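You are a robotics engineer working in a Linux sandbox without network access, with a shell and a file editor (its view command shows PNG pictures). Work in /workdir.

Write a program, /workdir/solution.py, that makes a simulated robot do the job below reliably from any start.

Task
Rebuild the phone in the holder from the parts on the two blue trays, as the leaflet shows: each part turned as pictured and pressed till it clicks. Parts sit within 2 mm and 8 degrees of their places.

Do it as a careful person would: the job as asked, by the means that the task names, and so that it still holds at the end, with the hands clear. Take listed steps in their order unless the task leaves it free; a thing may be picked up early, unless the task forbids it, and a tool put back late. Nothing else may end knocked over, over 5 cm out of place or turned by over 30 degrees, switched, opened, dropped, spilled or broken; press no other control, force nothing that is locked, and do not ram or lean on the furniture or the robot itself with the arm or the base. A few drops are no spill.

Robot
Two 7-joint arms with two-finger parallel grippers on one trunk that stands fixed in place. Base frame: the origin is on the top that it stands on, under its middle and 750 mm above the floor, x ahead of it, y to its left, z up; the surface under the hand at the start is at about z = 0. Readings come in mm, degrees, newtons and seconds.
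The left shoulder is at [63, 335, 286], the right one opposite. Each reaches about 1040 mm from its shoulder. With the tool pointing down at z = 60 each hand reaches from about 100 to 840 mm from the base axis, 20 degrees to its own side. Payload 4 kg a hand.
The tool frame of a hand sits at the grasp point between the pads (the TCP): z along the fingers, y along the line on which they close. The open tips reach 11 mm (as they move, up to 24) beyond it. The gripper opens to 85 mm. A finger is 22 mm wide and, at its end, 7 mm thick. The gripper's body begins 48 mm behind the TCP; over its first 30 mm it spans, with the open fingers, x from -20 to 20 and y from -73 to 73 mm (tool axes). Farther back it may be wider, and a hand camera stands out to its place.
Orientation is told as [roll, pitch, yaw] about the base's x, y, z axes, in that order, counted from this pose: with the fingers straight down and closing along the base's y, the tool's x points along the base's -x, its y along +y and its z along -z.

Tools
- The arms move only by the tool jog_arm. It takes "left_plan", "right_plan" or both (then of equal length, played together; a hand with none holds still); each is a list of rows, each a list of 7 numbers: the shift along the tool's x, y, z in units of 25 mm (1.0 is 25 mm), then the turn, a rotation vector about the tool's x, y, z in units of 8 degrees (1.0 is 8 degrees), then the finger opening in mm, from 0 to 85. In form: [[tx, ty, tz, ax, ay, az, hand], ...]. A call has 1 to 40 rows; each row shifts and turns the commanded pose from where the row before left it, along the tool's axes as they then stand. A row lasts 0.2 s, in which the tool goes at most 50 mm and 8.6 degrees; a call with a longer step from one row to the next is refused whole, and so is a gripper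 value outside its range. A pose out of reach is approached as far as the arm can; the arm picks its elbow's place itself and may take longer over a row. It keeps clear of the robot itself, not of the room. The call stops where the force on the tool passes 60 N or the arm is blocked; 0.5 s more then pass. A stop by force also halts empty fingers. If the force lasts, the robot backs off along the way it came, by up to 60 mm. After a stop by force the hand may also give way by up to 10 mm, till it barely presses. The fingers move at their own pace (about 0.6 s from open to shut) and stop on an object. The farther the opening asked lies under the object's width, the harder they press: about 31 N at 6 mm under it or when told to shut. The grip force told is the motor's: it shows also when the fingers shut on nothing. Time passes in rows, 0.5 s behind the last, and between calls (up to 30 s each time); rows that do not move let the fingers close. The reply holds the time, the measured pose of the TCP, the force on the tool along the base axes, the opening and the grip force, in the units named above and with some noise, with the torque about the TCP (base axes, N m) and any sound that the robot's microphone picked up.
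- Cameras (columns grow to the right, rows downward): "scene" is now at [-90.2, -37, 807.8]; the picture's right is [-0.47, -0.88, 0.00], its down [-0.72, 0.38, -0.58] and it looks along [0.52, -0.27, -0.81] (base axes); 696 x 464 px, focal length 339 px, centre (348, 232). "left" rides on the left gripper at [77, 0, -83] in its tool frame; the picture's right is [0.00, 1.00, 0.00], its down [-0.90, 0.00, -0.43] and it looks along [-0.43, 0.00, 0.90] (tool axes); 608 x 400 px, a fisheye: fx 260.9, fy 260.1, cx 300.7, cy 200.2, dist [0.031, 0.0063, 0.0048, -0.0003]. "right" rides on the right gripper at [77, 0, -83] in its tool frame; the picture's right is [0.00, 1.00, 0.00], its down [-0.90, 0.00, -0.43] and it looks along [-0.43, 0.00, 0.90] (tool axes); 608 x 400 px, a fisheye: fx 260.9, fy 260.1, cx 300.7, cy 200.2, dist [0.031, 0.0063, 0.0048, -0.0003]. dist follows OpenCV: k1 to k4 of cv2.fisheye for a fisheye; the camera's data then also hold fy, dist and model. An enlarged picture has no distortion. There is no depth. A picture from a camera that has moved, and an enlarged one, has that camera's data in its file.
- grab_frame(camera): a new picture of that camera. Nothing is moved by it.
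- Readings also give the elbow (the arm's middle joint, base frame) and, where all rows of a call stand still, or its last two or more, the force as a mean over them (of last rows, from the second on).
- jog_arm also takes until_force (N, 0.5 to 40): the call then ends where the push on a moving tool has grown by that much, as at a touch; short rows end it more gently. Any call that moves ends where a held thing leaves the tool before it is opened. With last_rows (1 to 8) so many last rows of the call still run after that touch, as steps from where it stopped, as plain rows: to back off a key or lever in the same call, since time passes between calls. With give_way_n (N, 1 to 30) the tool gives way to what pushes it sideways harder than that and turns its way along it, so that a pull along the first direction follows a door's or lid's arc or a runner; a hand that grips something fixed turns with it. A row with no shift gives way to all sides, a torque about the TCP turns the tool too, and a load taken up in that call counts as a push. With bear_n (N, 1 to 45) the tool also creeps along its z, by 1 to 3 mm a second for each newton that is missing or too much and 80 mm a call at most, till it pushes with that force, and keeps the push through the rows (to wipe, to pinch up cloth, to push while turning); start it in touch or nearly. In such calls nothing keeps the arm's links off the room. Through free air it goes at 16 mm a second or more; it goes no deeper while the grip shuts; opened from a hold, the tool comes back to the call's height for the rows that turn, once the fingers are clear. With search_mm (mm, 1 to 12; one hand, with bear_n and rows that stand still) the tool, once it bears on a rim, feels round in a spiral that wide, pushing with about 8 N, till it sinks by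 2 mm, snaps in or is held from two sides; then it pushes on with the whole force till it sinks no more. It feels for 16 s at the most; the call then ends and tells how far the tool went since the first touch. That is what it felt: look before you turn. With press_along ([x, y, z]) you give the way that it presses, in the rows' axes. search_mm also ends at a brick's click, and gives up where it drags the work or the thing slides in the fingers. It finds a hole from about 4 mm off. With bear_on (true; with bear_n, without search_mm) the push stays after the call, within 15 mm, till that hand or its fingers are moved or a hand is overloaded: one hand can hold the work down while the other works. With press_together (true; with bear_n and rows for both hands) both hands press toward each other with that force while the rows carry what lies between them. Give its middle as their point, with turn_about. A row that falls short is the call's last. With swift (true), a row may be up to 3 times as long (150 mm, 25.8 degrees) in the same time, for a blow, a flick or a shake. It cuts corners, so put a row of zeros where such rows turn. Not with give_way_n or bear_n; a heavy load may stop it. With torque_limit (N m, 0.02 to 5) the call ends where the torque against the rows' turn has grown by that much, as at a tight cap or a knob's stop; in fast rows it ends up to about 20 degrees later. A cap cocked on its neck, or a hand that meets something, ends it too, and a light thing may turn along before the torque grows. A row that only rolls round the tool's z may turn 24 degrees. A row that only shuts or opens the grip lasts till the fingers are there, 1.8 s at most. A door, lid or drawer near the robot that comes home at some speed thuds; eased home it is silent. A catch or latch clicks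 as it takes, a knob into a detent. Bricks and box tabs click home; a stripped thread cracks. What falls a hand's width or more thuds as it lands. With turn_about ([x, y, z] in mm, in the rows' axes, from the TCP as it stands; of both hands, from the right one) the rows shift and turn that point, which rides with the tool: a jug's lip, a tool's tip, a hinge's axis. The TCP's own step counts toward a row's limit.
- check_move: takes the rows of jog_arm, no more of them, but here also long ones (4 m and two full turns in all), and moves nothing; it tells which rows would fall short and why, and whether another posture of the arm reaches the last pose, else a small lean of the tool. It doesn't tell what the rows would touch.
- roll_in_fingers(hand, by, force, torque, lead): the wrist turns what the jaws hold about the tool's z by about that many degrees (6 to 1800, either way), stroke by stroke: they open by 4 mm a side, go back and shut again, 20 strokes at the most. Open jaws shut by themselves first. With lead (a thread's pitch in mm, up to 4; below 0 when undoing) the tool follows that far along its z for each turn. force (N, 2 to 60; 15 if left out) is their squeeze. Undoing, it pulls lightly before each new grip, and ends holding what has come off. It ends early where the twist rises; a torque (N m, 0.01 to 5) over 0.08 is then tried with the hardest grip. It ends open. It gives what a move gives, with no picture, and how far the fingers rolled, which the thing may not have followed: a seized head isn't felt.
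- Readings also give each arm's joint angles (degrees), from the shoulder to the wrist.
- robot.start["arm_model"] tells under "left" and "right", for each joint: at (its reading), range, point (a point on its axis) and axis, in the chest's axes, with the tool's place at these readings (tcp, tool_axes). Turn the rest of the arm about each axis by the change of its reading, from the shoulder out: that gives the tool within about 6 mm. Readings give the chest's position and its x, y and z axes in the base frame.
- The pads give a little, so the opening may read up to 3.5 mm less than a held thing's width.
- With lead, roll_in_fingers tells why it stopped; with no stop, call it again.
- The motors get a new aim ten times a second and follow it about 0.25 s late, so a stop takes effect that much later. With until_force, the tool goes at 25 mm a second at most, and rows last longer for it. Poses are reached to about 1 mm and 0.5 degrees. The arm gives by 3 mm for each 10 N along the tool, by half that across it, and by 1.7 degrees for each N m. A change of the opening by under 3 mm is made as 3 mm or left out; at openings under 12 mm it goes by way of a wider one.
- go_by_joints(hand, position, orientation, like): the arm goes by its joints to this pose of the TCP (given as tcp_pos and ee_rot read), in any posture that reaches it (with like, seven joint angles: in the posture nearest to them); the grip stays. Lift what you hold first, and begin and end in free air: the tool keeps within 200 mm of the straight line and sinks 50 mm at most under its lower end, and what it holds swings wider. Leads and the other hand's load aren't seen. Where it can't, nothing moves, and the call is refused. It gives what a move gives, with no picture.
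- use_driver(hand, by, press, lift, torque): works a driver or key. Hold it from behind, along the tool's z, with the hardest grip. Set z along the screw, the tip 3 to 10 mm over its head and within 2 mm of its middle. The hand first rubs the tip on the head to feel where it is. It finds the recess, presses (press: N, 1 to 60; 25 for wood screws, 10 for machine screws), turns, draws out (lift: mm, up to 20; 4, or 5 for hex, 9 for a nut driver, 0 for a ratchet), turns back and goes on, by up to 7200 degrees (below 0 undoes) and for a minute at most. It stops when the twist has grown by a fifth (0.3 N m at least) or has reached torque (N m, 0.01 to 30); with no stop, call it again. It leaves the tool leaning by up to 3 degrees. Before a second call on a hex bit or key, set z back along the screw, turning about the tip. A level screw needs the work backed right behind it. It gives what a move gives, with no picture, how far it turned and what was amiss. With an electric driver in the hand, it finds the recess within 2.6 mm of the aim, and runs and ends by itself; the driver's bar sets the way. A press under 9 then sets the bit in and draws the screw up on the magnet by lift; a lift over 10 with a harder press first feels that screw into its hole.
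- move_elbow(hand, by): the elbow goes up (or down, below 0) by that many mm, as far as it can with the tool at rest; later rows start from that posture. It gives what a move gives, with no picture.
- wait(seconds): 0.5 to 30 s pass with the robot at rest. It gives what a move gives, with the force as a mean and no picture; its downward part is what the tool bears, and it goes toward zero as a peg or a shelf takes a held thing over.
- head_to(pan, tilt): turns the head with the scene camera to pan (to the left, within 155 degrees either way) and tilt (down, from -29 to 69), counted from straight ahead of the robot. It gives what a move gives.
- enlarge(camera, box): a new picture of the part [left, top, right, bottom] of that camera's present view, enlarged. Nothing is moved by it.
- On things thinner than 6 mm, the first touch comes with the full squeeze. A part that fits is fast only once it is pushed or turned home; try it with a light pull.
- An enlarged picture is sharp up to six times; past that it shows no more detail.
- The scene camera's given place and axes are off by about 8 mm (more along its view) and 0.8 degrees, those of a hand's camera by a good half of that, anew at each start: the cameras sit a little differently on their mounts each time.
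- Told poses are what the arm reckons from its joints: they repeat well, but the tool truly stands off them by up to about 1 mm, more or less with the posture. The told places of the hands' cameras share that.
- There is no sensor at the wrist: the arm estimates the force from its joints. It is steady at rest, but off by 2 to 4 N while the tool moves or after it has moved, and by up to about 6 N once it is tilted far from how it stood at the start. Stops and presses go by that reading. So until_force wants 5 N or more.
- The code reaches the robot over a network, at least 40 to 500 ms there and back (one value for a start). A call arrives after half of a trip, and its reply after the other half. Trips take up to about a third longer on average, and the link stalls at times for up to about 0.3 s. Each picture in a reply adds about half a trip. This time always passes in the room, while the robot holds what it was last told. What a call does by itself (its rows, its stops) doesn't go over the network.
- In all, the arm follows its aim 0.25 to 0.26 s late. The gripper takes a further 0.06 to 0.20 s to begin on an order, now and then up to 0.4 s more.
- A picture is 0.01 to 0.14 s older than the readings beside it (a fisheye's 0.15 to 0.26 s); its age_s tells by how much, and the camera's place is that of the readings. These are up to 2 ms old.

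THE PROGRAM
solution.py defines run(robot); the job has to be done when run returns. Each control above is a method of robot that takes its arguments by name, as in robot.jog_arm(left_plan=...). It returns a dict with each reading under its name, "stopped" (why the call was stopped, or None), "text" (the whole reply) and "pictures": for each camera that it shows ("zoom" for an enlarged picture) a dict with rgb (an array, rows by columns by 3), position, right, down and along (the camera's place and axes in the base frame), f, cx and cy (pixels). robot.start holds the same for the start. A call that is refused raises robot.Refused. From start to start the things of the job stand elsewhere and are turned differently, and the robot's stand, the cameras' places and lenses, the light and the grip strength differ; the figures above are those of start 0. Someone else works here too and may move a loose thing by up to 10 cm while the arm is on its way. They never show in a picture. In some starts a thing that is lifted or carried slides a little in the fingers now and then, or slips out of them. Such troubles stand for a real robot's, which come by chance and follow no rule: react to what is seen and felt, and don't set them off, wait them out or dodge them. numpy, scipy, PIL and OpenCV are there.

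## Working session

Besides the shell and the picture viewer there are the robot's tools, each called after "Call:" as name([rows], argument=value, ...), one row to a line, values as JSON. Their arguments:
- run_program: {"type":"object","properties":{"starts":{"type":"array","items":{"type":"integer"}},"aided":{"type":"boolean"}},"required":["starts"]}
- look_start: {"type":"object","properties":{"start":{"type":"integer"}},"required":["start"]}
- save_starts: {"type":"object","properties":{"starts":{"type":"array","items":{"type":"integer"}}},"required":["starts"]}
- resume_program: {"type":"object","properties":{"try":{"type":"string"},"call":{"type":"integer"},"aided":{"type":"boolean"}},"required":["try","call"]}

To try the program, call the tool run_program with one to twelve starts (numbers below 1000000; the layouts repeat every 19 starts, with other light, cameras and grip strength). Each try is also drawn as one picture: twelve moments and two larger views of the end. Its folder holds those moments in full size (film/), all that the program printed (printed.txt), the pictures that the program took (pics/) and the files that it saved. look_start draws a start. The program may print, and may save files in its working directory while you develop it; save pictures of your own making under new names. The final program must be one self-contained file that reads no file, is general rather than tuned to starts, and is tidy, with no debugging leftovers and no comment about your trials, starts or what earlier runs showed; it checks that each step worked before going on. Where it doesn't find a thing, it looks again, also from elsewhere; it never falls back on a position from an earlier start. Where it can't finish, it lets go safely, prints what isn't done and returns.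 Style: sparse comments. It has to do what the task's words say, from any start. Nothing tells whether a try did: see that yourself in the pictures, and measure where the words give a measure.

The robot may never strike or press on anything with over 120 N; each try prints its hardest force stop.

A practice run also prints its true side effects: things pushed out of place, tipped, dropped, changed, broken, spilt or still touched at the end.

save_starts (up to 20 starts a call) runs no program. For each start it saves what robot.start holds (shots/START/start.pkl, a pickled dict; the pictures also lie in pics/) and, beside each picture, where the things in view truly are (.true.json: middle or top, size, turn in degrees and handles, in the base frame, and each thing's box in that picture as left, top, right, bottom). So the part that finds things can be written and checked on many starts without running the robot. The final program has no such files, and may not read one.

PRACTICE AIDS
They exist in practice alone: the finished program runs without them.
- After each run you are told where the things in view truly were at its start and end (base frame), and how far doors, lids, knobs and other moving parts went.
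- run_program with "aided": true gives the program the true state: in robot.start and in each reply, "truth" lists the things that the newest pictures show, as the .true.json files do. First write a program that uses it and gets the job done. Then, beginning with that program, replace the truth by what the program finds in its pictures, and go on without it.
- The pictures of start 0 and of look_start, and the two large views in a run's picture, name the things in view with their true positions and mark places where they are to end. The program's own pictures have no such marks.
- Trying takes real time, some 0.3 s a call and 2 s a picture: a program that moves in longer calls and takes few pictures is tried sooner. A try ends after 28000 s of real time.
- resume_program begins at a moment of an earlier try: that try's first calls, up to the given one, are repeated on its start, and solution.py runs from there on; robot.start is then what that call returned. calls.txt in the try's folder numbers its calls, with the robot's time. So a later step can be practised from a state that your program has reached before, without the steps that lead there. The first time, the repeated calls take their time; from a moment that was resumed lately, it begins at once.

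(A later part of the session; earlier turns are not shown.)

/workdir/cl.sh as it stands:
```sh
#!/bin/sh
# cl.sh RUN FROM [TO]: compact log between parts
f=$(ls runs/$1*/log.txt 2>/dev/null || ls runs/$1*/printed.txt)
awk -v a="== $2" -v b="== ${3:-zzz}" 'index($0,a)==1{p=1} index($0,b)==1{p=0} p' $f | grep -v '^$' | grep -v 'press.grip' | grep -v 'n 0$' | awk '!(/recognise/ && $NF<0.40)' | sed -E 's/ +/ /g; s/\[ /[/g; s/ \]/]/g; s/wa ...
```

Call:
run_program(starts=[123,114,115,117,118,119,122,124,127,130])

```text
start 123: the program ran to its end; ended at 582 s after 369 calls; force stops 0; side effects: none; picture: runs/044_start123/film.png
truly, at the start (base frame, mm): rear camera middle [243.0, 171.0, 16.0], turned -75.0 degrees; earpiece middle [259.0, 111.0, 15.0], turned -75.0 degrees; front camera middle [274.0, 53.0, 16.0], turned -75.0 degrees; main board middle [304.0, -229.0, 15.0], turned -105.0 degrees; shield can middle [189.0, 157.0, 14.0], turned -75.0 degrees; charging board middle [203.0, 96.0, 16.0], turned -75.0 degrees; loudspeaker middle [220.0, 39.0, 16.0], turned -75.0 degrees; sim reader middle [135.0, 143.0, 15.0], turned -75.0 degrees; vibration motor middle [151.0, 83.0, 15.0], turned -75.0 degrees; slim battery middle [290.0, -305.0, 16.0], turned -105.0 degrees; flex strip middle [203.0, -282.0, 15.0], turned -105.0 degrees; board cover middle [223.0, -207.0, 15.0], turned -105.0 degrees; port bracket middle [166.0, 25.0, 15.0], turned -75.0 degrees; teal back cover middle [227.0, -372.0, 16.0], turned -105.0 degrees; phone leaflet middle [550.0, 42.0, 133.0], turned -98.0 degrees; thumb nut middle [386.0, 296.0, 14.0], turned -90.0 degrees
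truly, at the end (base frame, mm): rear camera middle [351.0, -36.0, 20.0], turned -90.0 degrees; earpiece middle [351.0, -56.0, 19.0], turned -90.0 degrees; front camera middle [351.0, -69.0, 20.0], turned -90.0 degrees; main board middle [327.0, -50.0, 19.0], turned -90.0 degrees; shield can middle [332.0, -40.0, 21.0], turned -91.0 degrees; charging board middle [246.0, -40.0, 20.0], turned -90.0 degrees; loudspeaker middle [248.0, -66.0, 20.0], turned -90.0 degrees; sim reader middle [296.0, -28.0, 19.0], turned -90.0 degrees; vibration motor middle [267.0, -28.0, 19.0], turned -90.0 degrees; slim battery middle [284.0, -56.0, 20.0], turned -90.0 degrees; flex strip middle [283.0, -46.0, 21.0], turned -91.0 degrees; board cover middle [327.0, -50.0, 22.0], turned -90.0 degrees; port bracket middle [251.0, -40.0, 22.0], turned -89.0 degrees; teal back cover middle [298.0, -50.0, 22.0], turned -90.0 degrees; press leaflet middle [556.0, 580.0, 133.0], turned -90.0 degrees; yellow buffer middle [386.0, 350.0, 12.0], turned -90.0 degrees
The phone is rebuilt.
times [71, 105, 144, 180, 222, 258, 292, 340, 376, 416, 462, 496, 531, 578]

start 114: the program ran to its end; ended at 587 s after 386 calls; force stops 0; side effects: none; picture: runs/044_start114/film.png
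truly, at the start (base frame, mm): rear camera middle [366.0, -124.0, 16.0], turned -87.0 degrees; earpiece middle [369.0, -186.0, 15.0], turned -87.0 degrees; front camera middle [373.0, -246.0, 16.0], turned -87.0 degrees; main board middle [246.0, -455.0, 15.0], turned -70.0 degrees; shield can middle [310.0, -127.0, 14.0], turned -87.0 degrees; charging board middle [312.0, -189.0, 16.0], turned -87.0 degrees; loudspeaker middle [317.0, -249.0, 16.0], turned -87.0 degrees; sim reader middle [254.0, -129.0, 15.0], turned -87.0 degrees; vibration motor middle [258.0, -191.0, 15.0], turned -87.0 degrees; slim battery middle [278.0, -526.0, 16.0], turned -70.0 degrees; flex strip middle [193.0, -556.0, 15.0], turned -70.0 degrees; board cover middle [167.0, -484.0, 15.0], turned -70.0 degrees; port bracket middle [261.0, -251.0, 15.0], turned -87.0 degrees; teal back cover middle [264.0, -617.0, 16.0], turned -70.0 degrees; phone leaflet middle [571.0, -288.0, 133.0], turned -79.0 degrees; thumb nut middle [387.0, -4.0, 14.0], turned -90.0 degrees
truly, at the end (base frame, mm): rear camera middle [351.0, -336.0, 20.0], turned -90.0 degrees; earpiece middle [351.0, -356.0, 19.0], turned -89.0 degrees; front camera middle [351.0, -369.0, 20.0], turned -89.0 degrees; main board middle [327.0, -350.0, 19.0], turned -90.0 degrees; shield can middle [332.0, -340.0, 21.0], turned -90.0 degrees; charging board middle [246.0, -340.0, 20.0], turned -89.0 degrees; loudspeaker middle [248.0, -366.0, 20.0], turned -90.0 degrees; sim reader middle [296.0, -328.0, 19.0], turned -90.0 degrees; vibration motor middle [267.0, -328.0, 19.0], turned -90.0 degrees; slim battery middle [284.0, -356.0, 20.0], turned -90.0 degrees; board cover middle [327.0, -350.0, 22.0], turned -90.0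 degrees; port bracket middle [251.0, -340.0, 22.0], turned -90.0 degrees; teal back cover middle [298.0, -350.0, 22.0], turned -90.0 degrees; press leaflet middle [557.0, 280.0, 133.0], turned -90.0 degrees; yellow buffer middle [386.0, 50.0, 12.0], turned -90.0 degrees; thumb nut middle [387.0, -4.0, 14.0], turned -90.0 degrees
The phone is rebuilt.
times [76, 109, 142, 179, 211, 251, 286, 321, 363, 410, 456, 492, 540, 582]

start 115: the program ran to its end; ended at 658 s after 389 calls; force stops 0; side effects: none; picture: runs/044_start115/film.png
truly, at the start (base frame, mm): rear camera middle [364.0, 342.0, 16.0], turned -96.0 degrees; earpiece middle [357.0, 281.0, 15.0], turned -96.0 degrees; front camera middle [351.0, 221.0, 16.0], turned -96.0 degrees; main board middle [235.0, -56.0, 15.0], turned -102.0 degrees; shield can middle [308.0, 349.0, 14.0], turned -96.0 degrees; charging board middle [300.0, 287.0, 16.0], turned -96.0 degrees; loudspeaker middle [295.0, 227.0, 16.0], turned -96.0 degrees; sim reader middle [253.0, 355.0, 15.0], turned -96.0 degrees; vibration motor middle [246.0, 293.0, 15.0], turned -96.0 degrees; slim battery middle [225.0, -132.0, 16.0], turned -102.0 degrees; flex strip middle [137.0, -113.0, 15.0], turned -102.0 degrees; board cover middle [153.0, -38.0, 15.0], turned -102.0 degrees; port bracket middle [239.0, 233.0, 15.0], turned -96.0 degrees; teal back cover middle [165.0, -202.0, 16.0], turned -102.0 degrees; phone leaflet middle [554.0, 46.0, 133.0], turned -80.0 degrees; thumb nut middle [386.0, 446.0, 14.0], turned -90.0 degrees
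truly, at the end (base frame, mm): rear camera middle [351.0, 114.0, 20.0], turned -90.0 degrees; earpiece middle [351.0, 94.0, 19.0], turned -90.0 degrees; front camera middle [351.0, 81.0, 20.0], turned -90.0 degrees; main board middle [326.0, 100.0, 19.0], turned -90.0 degrees; shield can middle [331.0, 110.0, 21.0], turned -90.0 degrees; charging board middle [246.0, 110.0, 20.0], turned -89.0 degrees; loudspeaker middle [248.0, 84.0, 20.0], turned -90.0 degrees; sim reader middle [295.0, 122.0, 19.0], turned -90.0 degrees; vibration motor middle [267.0, 122.0, 19.0], turned -91.0 degrees; slim battery middle [283.0, 94.0, 20.0], turned -90.0 degrees; flex strip middle [283.0, 104.0, 21.0], turned -90.0 degrees; board cover middle [326.0, 100.0, 22.0], turned -90.0 degrees; port bracket middle [250.0, 110.0, 22.0], turned -90.0 degrees; teal back cover middle [298.0, 100.0, 22.0], turned -90.0 degrees; press leaflet middle [556.0, 730.0, 133.0], turned -90.0 degrees; yellow buffer middle [386.0, 500.0, 12.0], turned -90.0 degrees
The phone is rebuilt.
times [82, 116, 154, 203, 251, 287, 324, 369, 409, 452, 508, 555, 597, 651]

start 117: the program ran to its end; ended at 694 s after 384 calls; force stops 0; side effects: none; picture: runs/044_start117/film.png
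truly, at the start (base frame, mm): rear camera middle [360.0, -105.0, 16.0], turned -101.0 degrees; earpiece middle [349.0, -166.0, 15.0], turned -101.0 degrees; front camera middle [338.0, -225.0, 16.0], turned -101.0 degrees; main board middle [246.0, -501.0, 15.0], turned -60.0 degrees; shield can middle [305.0, -95.0, 14.0], turned -101.0 degrees; charging board middle [292.0, -155.0, 16.0], turned -101.0 degrees; loudspeaker middle [283.0, -215.0, 16.0], turned -101.0 degrees; sim reader middle [250.0, -85.0, 15.0], turned -101.0 degrees; vibration motor middle [239.0, -145.0, 15.0], turned -101.0 degrees; slim battery middle [289.0, -565.0, 16.0], turned -60.0 degrees; flex strip middle [212.0, -610.0, 15.0], turned -60.0 degrees; board cover middle [173.0, -543.0, 15.0], turned -60.0 degrees; port bracket middle [228.0, -204.0, 15.0], turned -101.0 degrees; teal back cover middle [292.0, -657.0, 16.0], turned -60.0 degrees; thumb nut middle [386.0, -4.0, 14.0], turned -90.0 degrees; thumb nut middle [329.0, -4.0, 14.0], turned -90.0 degrees
truly, at the end (base frame, mm): rear camera middle [351.0, -337.0, 20.0], turned -90.0 degrees; earpiece middle [351.0, -357.0, 19.0], turned -90.0 degrees; front camera middle [351.0, -369.0, 20.0], turned -90.0 degrees; main board middle [326.0, -350.0, 19.0], turned -90.0 degrees; shield can middle [332.0, -340.0, 21.0], turned -90.0 degrees; charging board middle [246.0, -340.0, 20.0], turned -90.0 degrees; loudspeaker middle [248.0, -366.0, 20.0], turned -90.0 degrees; sim reader middle [295.0, -328.0, 19.0], turned -90.0 degrees; vibration motor middle [267.0, -328.0, 19.0], turned -90.0 degrees; slim battery middle [283.0, -357.0, 20.0], turned -90.0 degrees; flex strip middle [283.0, -346.0, 21.0], turned -91.0 degrees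; board cover middle [326.0, -350.0, 22.0], turned -90.0 degrees; port bracket middle [250.0, -340.0, 22.0], turned -89.0 degrees; teal back cover middle [298.0, -350.0, 22.0], turned -90.0 degrees; press leaflet middle [557.0, 280.0, 133.0], turned -90.0 degrees; yellow buffer middle [386.0, 50.0, 12.0], turned -90.0 degrees
The phone is rebuilt.
times [85, 122, 161, 206, 253, 298, 338, 393, 442, 495, 544, 584, 637, 687]

start 118: the program ran to its end; ended at 684 s after 389 calls; force stops 0; side effects: none; picture: runs/044_start118/film.png
truly, at the start (base frame, mm): rear camera middle [294.0, -109.0, 16.0], turned -92.0 degrees; earpiece middle [292.0, -171.0, 15.0], turned -92.0 degrees; front camera middle [291.0, -231.0, 16.0], turned -92.0 degrees; main board middle [246.0, -467.0, 15.0], turned -67.0 degrees; shield can middle [238.0, -107.0, 14.0], turned -92.0 degrees; charging board middle [235.0, -169.0, 16.0], turned -92.0 degrees; loudspeaker middle [235.0, -229.0, 16.0], turned -92.0 degrees; sim reader middle [182.0, -105.0, 15.0], turned -92.0 degrees; vibration motor middle [180.0, -167.0, 15.0], turned -92.0 degrees; slim battery middle [282.0, -535.0, 16.0], turned -67.0 degrees; flex strip middle [200.0, -571.0, 15.0], turned -67.0 degrees; board cover middle [169.0, -500.0, 15.0], turned -67.0 degrees; port bracket middle [179.0, -227.0, 15.0], turned -92.0 degrees; teal back cover middle [274.0, -627.0, 16.0], turned -67.0 degrees; thumb nut middle [386.0, -4.0, 14.0], turned -90.0 degrees; thumb nut middle [329.0, -4.0, 14.0], turned -90.0 degrees
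truly, at the end (base frame, mm): rear camera middle [351.0, -336.0, 20.0], turned -90.0 degrees; earpiece middle [351.0, -356.0, 19.0], turned -90.0 degrees; front camera middle [351.0, -369.0, 20.0], turned -90.0 degrees; main board middle [326.0, -350.0, 19.0], turned -90.0 degrees; shield can middle [332.0, -340.0, 21.0], turned -90.0 degrees; charging board middle [246.0, -340.0, 20.0], turned -91.0 degrees; loudspeaker middle [248.0, -366.0, 20.0], turned -90.0 degrees; sim reader middle [295.0, -328.0, 19.0], turned -90.0 degrees; vibration motor middle [267.0, -328.0, 19.0], turned -89.0 degrees; slim battery middle [283.0, -357.0, 20.0], turned -90.0 degrees; flex strip middle [283.0, -346.0, 21.0], turned -90.0 degrees; board cover middle [326.0, -350.0, 22.0], turned -90.0 degrees; port bracket middle [250.0, -340.0, 22.0], turned -90.0 degrees; teal back cover middle [298.0, -350.0, 22.0], turned -90.0 degrees; press leaflet middle [557.0, 280.0, 133.0], turned -90.0 degrees; yellow buffer middle [386.0, 50.0, 12.0], turned -90.0 degrees
sim reader: the fingers missed the sim reader; trying again
The phone is rebuilt.
times [84, 124, 162, 203, 241, 286, 330, 371, 426, 478, 535, 579, 633, 678]

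start 119: the program ran to its end; ended at 753 s after 384 calls; force stops 0; side effects: none; picture: runs/044_start119/film.png
truly, at the start (base frame, mm): rear camera middle [336.0, 276.0, 16.0], turned -109.0 degrees; earpiece middle [315.0, 218.0, 15.0], turned -109.0 degrees; front camera middle [295.0, 161.0, 16.0], turned -109.0 degrees; main board middle [328.0, -80.0, 15.0], turned -89.0 degrees; shield can middle [283.0, 295.0, 14.0], turned -109.0 degrees; charging board middle [261.0, 237.0, 16.0], turned -109.0 degrees; loudspeaker middle [243.0, 179.0, 16.0], turned -109.0 degrees; sim reader middle [230.0, 313.0, 15.0], turned -109.0 degrees; vibration motor middle [210.0, 255.0, 15.0], turned -109.0 degrees; slim battery middle [335.0, -157.0, 16.0], turned -89.0 degrees; flex strip middle [245.0, -158.0, 15.0], turned -89.0 degrees; board cover middle [244.0, -81.0, 15.0], turned -89.0 degrees; port bracket middle [190.0, 198.0, 15.0], turned -109.0 degrees; teal back cover middle [291.0, -238.0, 16.0], turned -89.0 degrees; thumb nut middle [386.0, 396.0, 14.0], turned -90.0 degrees; yellow buffer middle [386.0, 450.0, 12.0], turned -90.0 degrees
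truly, at the end (base frame, mm): rear camera middle [351.0, 64.0, 20.0], turned -90.0 degrees; earpiece middle [351.0, 44.0, 19.0], turned -90.0 degrees; front camera middle [351.0, 31.0, 20.0], turned -90.0 degrees; main board middle [326.0, 50.0, 19.0], turned -90.0 degrees; shield can middle [331.0, 60.0, 21.0], turned -89.0 degrees; charging board middle [246.0, 60.0, 20.0], turned -90.0 degrees; loudspeaker middle [248.0, 34.0, 20.0], turned -90.0 degrees; sim reader middle [295.0, 72.0, 19.0], turned -90.0 degrees; vibration motor middle [267.0, 72.0, 19.0], turned -89.0 degrees; slim battery middle [283.0, 44.0, 20.0], turned -90.0 degrees; flex strip middle [283.0, 54.0, 21.0], turned -89.0 degrees; board cover middle [326.0, 50.0, 22.0], turned -90.0 degrees; port bracket middle [250.0, 60.0, 22.0], turned -90.0 degrees; teal back cover middle [298.0, 50.0, 22.0], turned -90.0 degrees; press leaflet middle [556.0, 680.0, 133.0], turned -90.0 degrees; yellow buffer middle [386.0, 450.0, 12.0], turned -90.0 degrees
The phone is rebuilt.
times [87, 126, 169, 213, 255, 295, 337, 377, 417, 465, 608, 651, 696, 744]

start 122: the program ran to its end; ended at 624 s after 381 calls; force stops 0; side effects: none; picture: runs/044_start122/film.png
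truly, at the start (base frame, mm): rear camera middle [339.0, 272.0, 16.0], turned -97.0 degrees; earpiece middle [332.0, 211.0, 15.0], turned -97.0 degrees; front camera middle [324.0, 151.0, 16.0], turned -97.0 degrees; main board middle [290.0, -107.0, 15.0], turned -95.0 degrees; shield can middle [284.0, 279.0, 14.0], turned -97.0 degrees; charging board middle [274.0, 218.0, 16.0], turned -97.0 degrees; loudspeaker middle [269.0, 158.0, 16.0], turned -97.0 degrees; sim reader middle [228.0, 286.0, 15.0], turned -97.0 degrees; vibration motor middle [220.0, 225.0, 15.0], turned -97.0 degrees; slim battery middle [290.0, -184.0, 16.0], turned -95.0 degrees; flex strip middle [200.0, -177.0, 15.0], turned -95.0 degrees; board cover middle [207.0, -100.0, 15.0], turned -95.0 degrees; port bracket middle [213.0, 165.0, 15.0], turned -97.0 degrees; teal back cover middle [240.0, -261.0, 16.0], turned -95.0 degrees; thumb nut middle [386.0, 396.0, 14.0], turned -90.0 degrees; yellow buffer middle [386.0, 450.0, 12.0], turned -90.0 degrees
truly, at the end (base frame, mm): rear camera middle [351.0, 64.0, 20.0], turned -90.0 degrees; earpiece middle [351.0, 44.0, 19.0], turned -90.0 degrees; front camera middle [351.0, 31.0, 20.0], turned -91.0 degrees; main board middle [326.0, 50.0, 19.0], turned -90.0 degrees; shield can middle [332.0, 60.0, 21.0], turned -89.0 degrees; charging board middle [246.0, 60.0, 20.0], turned -89.0 degrees; loudspeaker middle [248.0, 34.0, 20.0], turned -90.0 degrees; sim reader middle [295.0, 72.0, 19.0], turned -90.0 degrees; vibration motor middle [267.0, 72.0, 19.0], turned -93.0 degrees; port bracket middle [250.0, 60.0, 22.0], turned -90.0 degrees; teal back cover middle [298.0, 50.0, 22.0], turned -90.0 degrees; press leaflet middle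 [556.0, 680.0, 133.0], turned -90.0 degrees; yellow buffer middle [386.0, 450.0, 12.0], turned -90.0 degrees; thumb nut middle [386.0, 396.0, 14.0], turned -90.0 degrees; yellow buffer middle [329.0, 450.0, 12.0], turned -90.0 degrees; blue pressure plate middle [308.0, 560.0, 14.0], turned -88.0 degrees
The phone is rebuilt.
times [76, 112, 149, 200, 246, 280, 315, 352, 388, 426, 474, 520, 562, 618]

start 124: the program ran to its end; ended at 744 s after 434 calls; force stops 0; side effects: none; picture: runs/044_start124/film.png
truly, at the start (base frame, mm): rear camera middle [254.0, -113.0, 16.0], turned -96.0 degrees; earpiece middle [248.0, -174.0, 15.0], turned -96.0 degrees; front camera middle [242.0, -234.0, 16.0], turned -96.0 degrees; main board middle [239.0, -518.0, 15.0], turned -89.0 degrees; shield can middle [199.0, -107.0, 14.0], turned -96.0 degrees; charging board middle [191.0, -169.0, 16.0], turned -96.0 degrees; loudspeaker middle [187.0, -228.0, 16.0], turned -96.0 degrees; sim reader middle [143.0, -101.0, 15.0], turned -96.0 degrees; vibration motor middle [137.0, -163.0, 15.0], turned -96.0 degrees; slim battery middle [246.0, -595.0, 16.0], turned -89.0 degrees; flex strip middle [156.0, -597.0, 15.0], turned -89.0 degrees; board cover middle [155.0, -520.0, 15.0], turned -89.0 degrees; port bracket middle [131.0, -223.0, 15.0], turned -96.0 degrees; teal back cover middle [204.0, -677.0, 16.0], turned -89.0 degrees; thumb nut middle [387.0, -4.0, 14.0], turned -90.0 degrees; large blue kitting tray middle [198.0, -599.0, 9.0], turned -89.0 degrees
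truly, at the end (base frame, mm): rear camera middle [351.0, -336.0, 20.0], turned -90.0 degrees; earpiece middle [351.0, -356.0, 19.0], turned -89.0 degrees; front camera middle [351.0, -369.0, 20.0], turned -90.0 degrees; main board middle [327.0, -350.0, 19.0], turned -90.0 degrees; shield can middle [332.0, -340.0, 21.0], turned -90.0 degrees; charging board middle [246.0, -340.0, 20.0], turned -91.0 degrees; loudspeaker middle [248.0, -366.0, 20.0], turned -90.0 degrees; teal back cover middle [298.0, -350.0, 22.0], turned -90.0 degrees; press leaflet middle [557.0, 280.0, 133.0], turned -90.0 degrees; phone leaflet middle [548.0, -417.0, 133.0], turned -96.0 degrees; yellow buffer middle [386.0, 50.0, 12.0], turned -90.0 degrees; thumb nut middle [387.0, -4.0, 14.0], turned -90.0 degrees; yellow buffer middle [329.0, 50.0, 12.0], turned -90.0 degrees; blue pressure plate middle [308.0, 160.0, 14.0], turned -88.0 degrees; thumb nut middle [330.0, -4.0, 14.0], turned -90.0 degrees
slim battery: the right arm didn't arrive (stopped in row 9 (right han
The phone is rebuilt.
times [76, 131, 169, 224, 262, 307, 344, 393, 436, 555, 603, 643, 695, 739]

start 127: the program ran to its end; ended at 648 s after 383 calls; force stops 0; side effects: none; picture: runs/044_start127/film.png
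truly, at the start (base frame, mm): rear camera middle [243.0, 179.0, 16.0], turned -66.0 degrees; earpiece middle [267.0, 122.0, 15.0], turned -66.0 degrees; front camera middle [291.0, 67.0, 16.0], turned -66.0 degrees; main board middle [286.0, -211.0, 15.0], turned -72.0 degrees; shield can middle [191.0, 157.0, 14.0], turned -66.0 degrees; charging board middle [214.0, 99.0, 16.0], turned -66.0 degrees; loudspeaker middle [240.0, 45.0, 16.0], turned -66.0 degrees; sim reader middle [140.0, 134.0, 15.0], turned -66.0 degrees; vibration motor middle [165.0, 77.0, 15.0], turned -66.0 degrees; slim battery middle [316.0, -283.0, 16.0], turned -72.0 degrees; flex strip middle [230.0, -311.0, 15.0], turned -72.0 degrees; board cover middle [206.0, -237.0, 15.0], turned -72.0 degrees; port bracket middle [189.0, 22.0, 15.0], turned -66.0 degrees; teal back cover middle [299.0, -373.0, 16.0], turned -72.0 degrees; phone leaflet middle [562.0, -73.0, 133.0], turned -88.0 degrees; thumb nut middle [386.0, 296.0, 14.0], turned -90.0 degrees
truly, at the end (base frame, mm): rear camera middle [351.0, -36.0, 20.0], turned -90.0 degrees; earpiece middle [351.0, -56.0, 19.0], turned -90.0 degrees; front camera middle [351.0, -69.0, 20.0], turned -89.0 degrees; main board middle [327.0, -50.0, 19.0], turned -90.0 degrees; shield can middle [332.0, -40.0, 21.0], turned -90.0 degrees; charging board middle [246.0, -40.0, 20.0], turned -90.0 degrees; loudspeaker middle [248.0, -66.0, 20.0], turned -90.0 degrees; slim battery middle [284.0, -56.0, 20.0], turned -90.0 degrees; flex strip middle [283.0, -46.0, 21.0], turned -90.0 degrees; board cover middle [327.0, -50.0, 22.0], turned -90.0 degrees; port bracket middle [251.0, -40.0, 22.0], turned -90.0 degrees; teal back cover middle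 [298.0, -50.0, 22.0], turned -90.0 degrees; press leaflet middle [556.0, 580.0, 133.0], turned -90.0 degrees; yellow buffer middle [386.0, 350.0, 12.0], turned -90.0 degrees; thumb nut middle [386.0, 296.0, 14.0], turned -90.0 degrees; yellow buffer middle [329.0, 350.0, 12.0], turned -90.0 degrees
The phone is rebuilt.
times [80, 118, 162, 206, 256, 292, 329, 382, 419, 468, 514, 550, 592, 643]

start 130: the program ran to its end; ended at 2116 s after 619 calls; force stops 0; side effects: none; picture: runs/044_start130/film.png
truly, at the start (base frame, mm): rear camera middle [275.0, -60.0, 16.0], turned -88.0 degrees; earpiece middle [278.0, -122.0, 15.0], turned -88.0 degrees; front camera middle [280.0, -182.0, 16.0], turned -88.0 degrees; main board middle [235.0, -490.0, 15.0], turned -104.0 degrees; shield can middle [219.0, -62.0, 14.0], turned -88.0 degrees; charging board middle [220.0, -124.0, 16.0], turned -88.0 degrees; loudspeaker middle [224.0, -184.0, 16.0], turned -88.0 degrees; sim reader middle [164.0, -64.0, 15.0], turned -88.0 degrees; vibration motor middle [166.0, -126.0, 15.0], turned -88.0 degrees; slim battery middle [223.0, -566.0, 16.0], turned -104.0 degrees; flex strip middle [135.0, -545.0, 15.0], turned -104.0 degrees; board cover middle [153.0, -470.0, 15.0], turned -104.0 degrees; port bracket middle [168.0, -186.0, 15.0], turned -88.0 degrees; teal back cover middle [161.0, -634.0, 16.0], turned -104.0 degrees; thumb nut middle [336.0, 46.0, 14.0], turned -90.0 degrees; thumb nut middle [279.0, 46.0, 14.0], turned -90.0 degrees
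truly, at the end (base frame, mm): rear camera middle [301.0, -287.0, 20.0], turned -90.0 degrees; earpiece middle [301.0, -306.0, 19.0], turned -91.0 degrees; front camera middle [301.0, -320.0, 20.0], turned -90.0 degrees; main board middle [276.0, -300.0, 19.0], turned -90.0 degrees; shield can middle [282.0, -290.0, 21.0], turned -90.0 degrees; charging board middle [196.0, -290.0, 20.0], turned -90.0 degrees; loudspeaker middle [198.0, -316.0, 20.0], turned -90.0 degrees; sim reader middle [245.0, -278.0, 19.0], turned -90.0 degrees; vibration motor middle [217.0, -278.0, 19.0], turned -91.0 degrees; slim battery middle [233.0, -306.0, 20.0], turned -90.0 degrees; flex strip middle [233.0, -296.0, 22.0], turned -84.0 degrees; board cover middle [153.0, -470.0, 15.0], turned -104.0 degrees; port bracket middle [167.0, -165.0, 15.0], turned -88.0 degrees; teal back cover middle [161.0, -634.0, 16.0], turned -104.0 degrees; small blue kitting tray middle [219.0, -103.0, 8.0], turned -88.0 degrees; thumb nut middle [165.0, 46.0, 14.0], turned -90.0 degrees
flex strip: the flex strip lies where the fingers can't get at it; try
flex strip: the left arm didn't arrive (it fell short); trying again
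flex strip: the left arm didn't arrive (it fell short); trying again
flex strip: the left arm didn't arrive (it fell short); trying again
flex strip: the left arm didn't arrive (it fell short); trying again
flex strip: the left arm didn't arrive (it fell short); trying again
flex strip: the left arm didn't arrive (it fell short); trying again
flex strip: the left arm didn't arrive (it fell short); trying again
flex strip: the left arm didn't arrive (it fell short); trying again
flex strip: the left arm didn't arrive (it fell short); trying again
flex strip: the left arm didn't arrive (it fell short); trying again
dev stop
times [78, 109, 145, 195, 234, 268, 305, 347, 382, 442]
```

```bash
cd /workdir; ./cl.sh 044_start130 flex | cut -c1-170 | head -70; echo; ./cl.sh 044_start119 flex port;  ./cl.sh 044_start118 sim slim | head -14
```

```text
== flex strip
 grasp ('right', 0, 29, -9, 0, True, 'flex strip') ov 0.92 [-55. 22. 3. 136. 11. 29. 34.] 1.2s
 v55 locate d [-0.18 0.21 -0.83 -0.4 0.05 1.21] z 12.17 s0.88 n 402
457 r take.lower tips [161.13 -551.9 6.34] w 19.2 0.0 STOP 
 v56 take d [0.13 -0.86 -0.08 0.33 0.05 -0.01] z 12.47 s0.87 n 402
460 r take.grip tips [159.97 -551.67 13.5] w 12.0 15.8 
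 v57 lay d [0.26 -0.01 0.75 0.59 -4.56 -0.12] z 31.70 s0.77 n 256
 v57 ph d [0.25 0.66 0.5 0.36 -0.14 0.23] z 0.01 s0.63 n 982
 v58 lay d [0.29 -0.12 0.65 0.55 -4.51 -0.13] z 26.40 s0.74 n 256
 v58 ph d [-0. 0.33 0.13 0.31 0.11 -0.] z -0.35 s0.64 n 1021
473 r lay.lower tips [259.67 -296.04 21.99] w 12.0 15.7 STOP 
475 r lay.lower tips [259.57 -295.74 22.09] w 12.0 16.2 STOP 
476 r lay.grip tips [258.51 -294.87 22.28] w 16.4 0.2 
 grasp ('left', 0, 29, 0, 0, True, 'flex strip') ov -1.29 [71. 59. -2. 50. 2. 71. -73.] 0.2s
 v59 locate d [-0.38 0.52 -1.59 -0.54 -0.01 0.88] z 18.52 s0.77 n 402
 v59 ph d [-0.19 -0.14 -0.76 0.32 0.42 -0.2] z -1.22 s0.59 n 1811
 v59 locate d [0.01 0.11 0.15 0.14 -0. 0.01] z 18.67 s0.75 n 356
 v59 locate d [0.48 -0.04 0.76 1.54 5.36 -0.25] z 20.90 s0.40 n 402
 OFF False [-0.27 -1.37 -0.24] level -0.46
SEARCH
 v60 survey d [-2.22 -0.12 0.2 -0.01 -0.04 -0.44] z 0.20 s0.79 n 258
 v60 ph d [0.1 -0.01 -0. -0.14 -0.43 0.02] z -0.46 s0.60 n 7868
 INSPECT [233.62 -295.62] v60 0.67 s0 [233. -296. 20.] t1 | 0.32 s180 [227. -297. 22.] t4 | 0.05 s90 [253. -329. 20.] t16 33.3s
 FOUND s0 [232.62 -296.44 19.67] yaw -84.0 tilt 0.0
 grasp False [68. 55. -21. 64. 19. 64. 1.] 0.6s
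flex strip: the flex strip lies where the fingers can't get at it; trying again
524 l let_go.grip tips [194. -270.9 72.47] w 85.2 0.0 
 OFF False [-0.31 -0.43 5.97] level -0.46
SEARCH
 v62 survey d [-0.79 -0.37 -0.17 -0.03 -0.02 0.11] z -0.17 s0.72 n 236
 v62 ph d [0.09 0.03 0.04 -0.15 -0.28 0.03] z -0.41 s0.54 n 7836
 INSPECT [232.62 -296.44] v62 0.62 s0 [233. -296. 20.] t1 | 0.35 s180 [227. -297. 23.] t2 | 0.06 s90 [249. -330. 21.] t8 34.3s
 FOUND s0 [232.74 -296.3 19.89] yaw -84.0 tilt 0.0
564 l free.lower tips [232.54 -296.74 23.66] w 0.0 17.5 STOP 
569 l free.slide tips [232.84 -211.89 -0.13] w 0.0 21.6 
 FREED to [232.74 -234.7 19.89] yaw -84.0 tilt 0.0 [('draw', 2)]
 not located [232.74 -234.7 19.89] yaw -84.0 tilt 0.0
SEARCH
 v64 survey d [-3.67 -0.17 -0.63 0.08 -0.04 -0.18] z -0.63 s0.30 n 633
 v64 ph d [0.05 0.05 0.02 0.33 -0.26 -0.05] z -0.45 s0.49 n 4795
 INSPECT [232.74 -234.7] v64 0.26 s90 [202. -202. 8.] t30 | 0.20 s0 [211. -230. 6.] t4 | 0.11 s0 [229. -233. 13.] t39 38.4s
 v66 survey d [-3.85 -1.27 -0.48 -0.22 -0.08 0.09] z -0.48 s0.27 n 515
 v66 ph d [0.09 -0.32 0.31 -0.81 -0.28 -0.03] z -0.15 s0.52 n 5587
 INSPECT [232.74 -234.7] v66 0.13 s0 [246. -225. 26.] t44 | 0.12 s180 [256. -232. 22.] t23 | 0.03 s180 [254. -231. -0.] t5 33.0s
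 v68 find_trays at [221.29 -104.27 0.46] yaw -87.9 tilt 0.1 s0.92
 v69 find_trays at [177.35 -557. -0.55] yaw -103.8 tilt 0.3 s0.84
 v70 survey d [1.58 -0.72 -0.03 0.09 -0.12 0.01] z -0.03 s0.70 n 1011
 INSPECT [137.15 -544.58] v70 0.09 s180 [150. -526. 12.] t26 | 0.03 s90 [172. -526. 13.] t40 | 0.03 s90 [163. -577. 17.] t35 32.6s
flex strip: the left arm didn't arrive (it fell short); trying again
699 l let_go.grip tips [162. -247.26 72.67] w 85.2 0.1 
 not located [232.74 -234.7 19.89] yaw -84.0 tilt 0.0
SEARCH
 v73 survey d [-0.59 -2.25 -0.48 -0.04 0.09 0.21] z -0.48 s0.65 n 511
 v73 ph d [0.07 0.02 -0.2 -0.11 -0.56 0.07] z -0.67 s0.49 n 4246
 INSPECT [232.74 -234.7] v73 0.02 s180 [238. -242. 21.] t3 | -0.01 s180 [202. -229. 11.] t23 | -0.03 s180 [259. -241. 17.] t18 31.8s
 v75 survey d [0.17 -1.4 0.27 -0.18 -0.2 0.11] z 0.27 s0.55 n 400
 v75 ph d [-0.02 -0.15 -0.41 -0.46 0.25 -0.03] z -0.88 s0.50 n 4797
 INSPECT [232.74 -234.7] v75 0.08 s90 [216. -269. 21.] t13 | 0.07 s0 [264. -196. 12.] t32 | 0.06 s180 [199. -240. 16.] t8 32.7s
 v77 find_trays at [221.72 -103.9 -0.01] yaw -87.8 tilt 0.2 s0.92
 v78 find_trays at [177.28 -557.16 -0.39] yaw -103.7 tilt 0.3 s0.85
 v79 survey d [1.29 -0.71 -0.36 0.12 -0.09 -0.03] z -0.36 s0.68 n 1006
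 INSPECT [137.08 -544.77] v79 0.04 s180 [154. -528. 18.] t29 | -0.01 s90 [162. -579. 11.] t24 | -0.02 s90 [173. -534. 24.] t41 30.4s
 v81 survey d [-0.42 -1.03 -0.01 0.14 -0.08 -0.03] z -0.01 s0.64 n 215
 v81 ph d [0. 0.22 0.27 0.27 -0.18 0.] z -0.20 s0.58 n 5572
 INSPECT [308.99 -254.24] v81 0.17 s90 [335. -279. 16.] t16 | 0.08 s0 [302. -252. 22.] t46 | 0.08 s0 [300. -245. 18.] t46 31.9s
flex strip: the left arm didn't arrive (it fell short); trying again
 not located [232.74 -234.7 19.89] yaw -84.0 tilt 0.0
SEARCH
 v83 survey d [-1.01 -0.29 1.68 0.39 -0.01 -0.06] z 1.68 s0.74 n 301
 v83 ph d [0.08 0.01 -0.09 0.02 -0.06 0.01] z -0.56 s0.60 n 5690

== flex strip
 grasp ('right', 0, 29, 0, 0, True, 'flex strip') ov 1.00 [3. 29. -47. 135. 43. 32. 96.] 0.3s
 v55 locate d [0.29 0.07 -0.71 0.92 -0.02 0.72] z 12.29 s0.91 n 402
474 r take.lower tips [272.64 -158.18 4.53] w 18.8 0.1 STOP 
 v56 take d [-0.09 0.16 0.19 -0.53 0.01 0.] z 12.34 s0.92 n 402
478 r take.grip tips [272.76 -157.96 12.5] w 12.0 16.8 
 v57 lay d [0.52 0.36 0.38 0.2 -4.2 0.45] z 32.07 s0.87 n 330
 v57 ph d [0.37 -0.26 0.48 -0.47 -1.12 -0.05] z -0.16 s0.59 n 2540
 v58 lay d [0.54 0.38 0.41 0.04 -4.17 0.47] z 26.00 s0.83 n 330
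 v58 ph d [0.07 0. -0.18 -0.05 -0.28 -0.05] z -0.83 s0.56 n 2430
492 r lay.lower tips [310.6 54.6 22.1] w 12.0 18.2 STOP 
493 r lay.grip tips [310.6 54.6 22.17] w 16.5 0.0 
 v59 locate d [-0.67 -0.12 -0.17 0.74 0.03 -0.37] z 19.79 s0.86 n 402
 v59 ph d [0.06 -0.05 0.02 -0.17 -0.29 -0.02] z -0.63 s0.63 n 3175
 v59 locate d [0. -0.14 0.47 -0.74 -0.16 -0.01] z 20.26 s0.86 n 402
 v59 locate d [0.69 0.64 -1.45 1.45 -6.57 0.82] z 18.51 s0.45 n 304
 OFF False [-0.29 0.18 -0.09] level -0.64
SEARCH
 v60 survey d [0.05 -0.62 -0.44 0.01 0.04 0.21] z -0.44 s0.82 n 141
 v60 survey d [0.76 0.03 0.01 0.01 0.02 -0.11] z 0.01 s0.79 n 140
 v60 ph d [0.03 0.11 -0.39 -0.06 -0.1 -0.02] z -1.07 s0.56 n 8405
 INSPECT [282.39 53.76] v60 0.14 s180 [267. 40. 23.] t3 | 0.06 s180 [247. 85. 20.] t20 | 0.01 s180 [247. 16. 23.] t18 25.7s
 v62 survey d [-0.44 1.01 3.29 0.05 -0.21 -0.13] z 3.29 s0.90 n 173
 v62 ph d [0.27 0.02 0.39 0.11 -0.65 -0.05] z -0.21 s0.61 n 7772
 INSPECT [282.39 53.76] v62 0.54 s0 [284. 52. 22.] t4 | 0.44 s180 [289. 53. 24.] t3 | 0.37 s180 [279. 51. 27.] t6 32.8s
 FOUND s0 [283.54 52.37 23.85] yaw -86.4 tilt 3.7
602 r press.lower tips [283.65 52.62 23.56] w 0.0 28.1 STOP 
603 r install.press tips [283.74 52.86 23.46] w 0.0 27.8 
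604 r press.slide tips [283.68 52.96 23.46] w 0.0 27.9 
607 r press.lower tips [283.74 52.52 22.56] w 0.0 28.3 STOP ['heard: snap']
== sim reader
 grasp ('left', 0, 0, 0, 0, True, 'sim reader') ov 0.95 [75. 36. 1. 103. -1. 41. -72.] 0.2s
 v45 locate d [-0.07 0.41 -0.34 0.39 0.03 -1.73] z 12.66 s0.68 n 404
380 l take.lower tips [182.26 -105.9 4.93] w 18.7 0.1 STOP 
 v46 take d [-0.12 -0.46 0.17 0.5 0.08 0.16] z 12.71 s0.82 n 404
384 l take.grip tips [182.06 -106.44 15.85] w 6.2 2.6 
sim reader: the fingers missed the sim reader; trying again
386 l let_go.grip tips [182.06 -106.36 15.4] w 11.3 0.3 
 v47 locate d [-0.38 0.76 -0.74 0.48 0.1 1.9] z 12.26 s0.67 n 404
394 l take.lower tips [181.49 -104.98 4.83] w 18.7 0.2 STOP 
 v48 take d [-0.03 -0.59 0.14 0.28 -0.03 -0.06] z 12.57 s0.76 n 404
400 l take.grip tips [180.66 -104.44 12.5] w 12.1 19.9 
 v49 lay d [-0.03 -0.44 0.67 1. 0.99 -0.15] z 33.51 s0.71 n 205
 v49 ph d [-0.27 0.47 0.43 0.53 0.58 0.15] z -0.11 s0.60 n 1411
```

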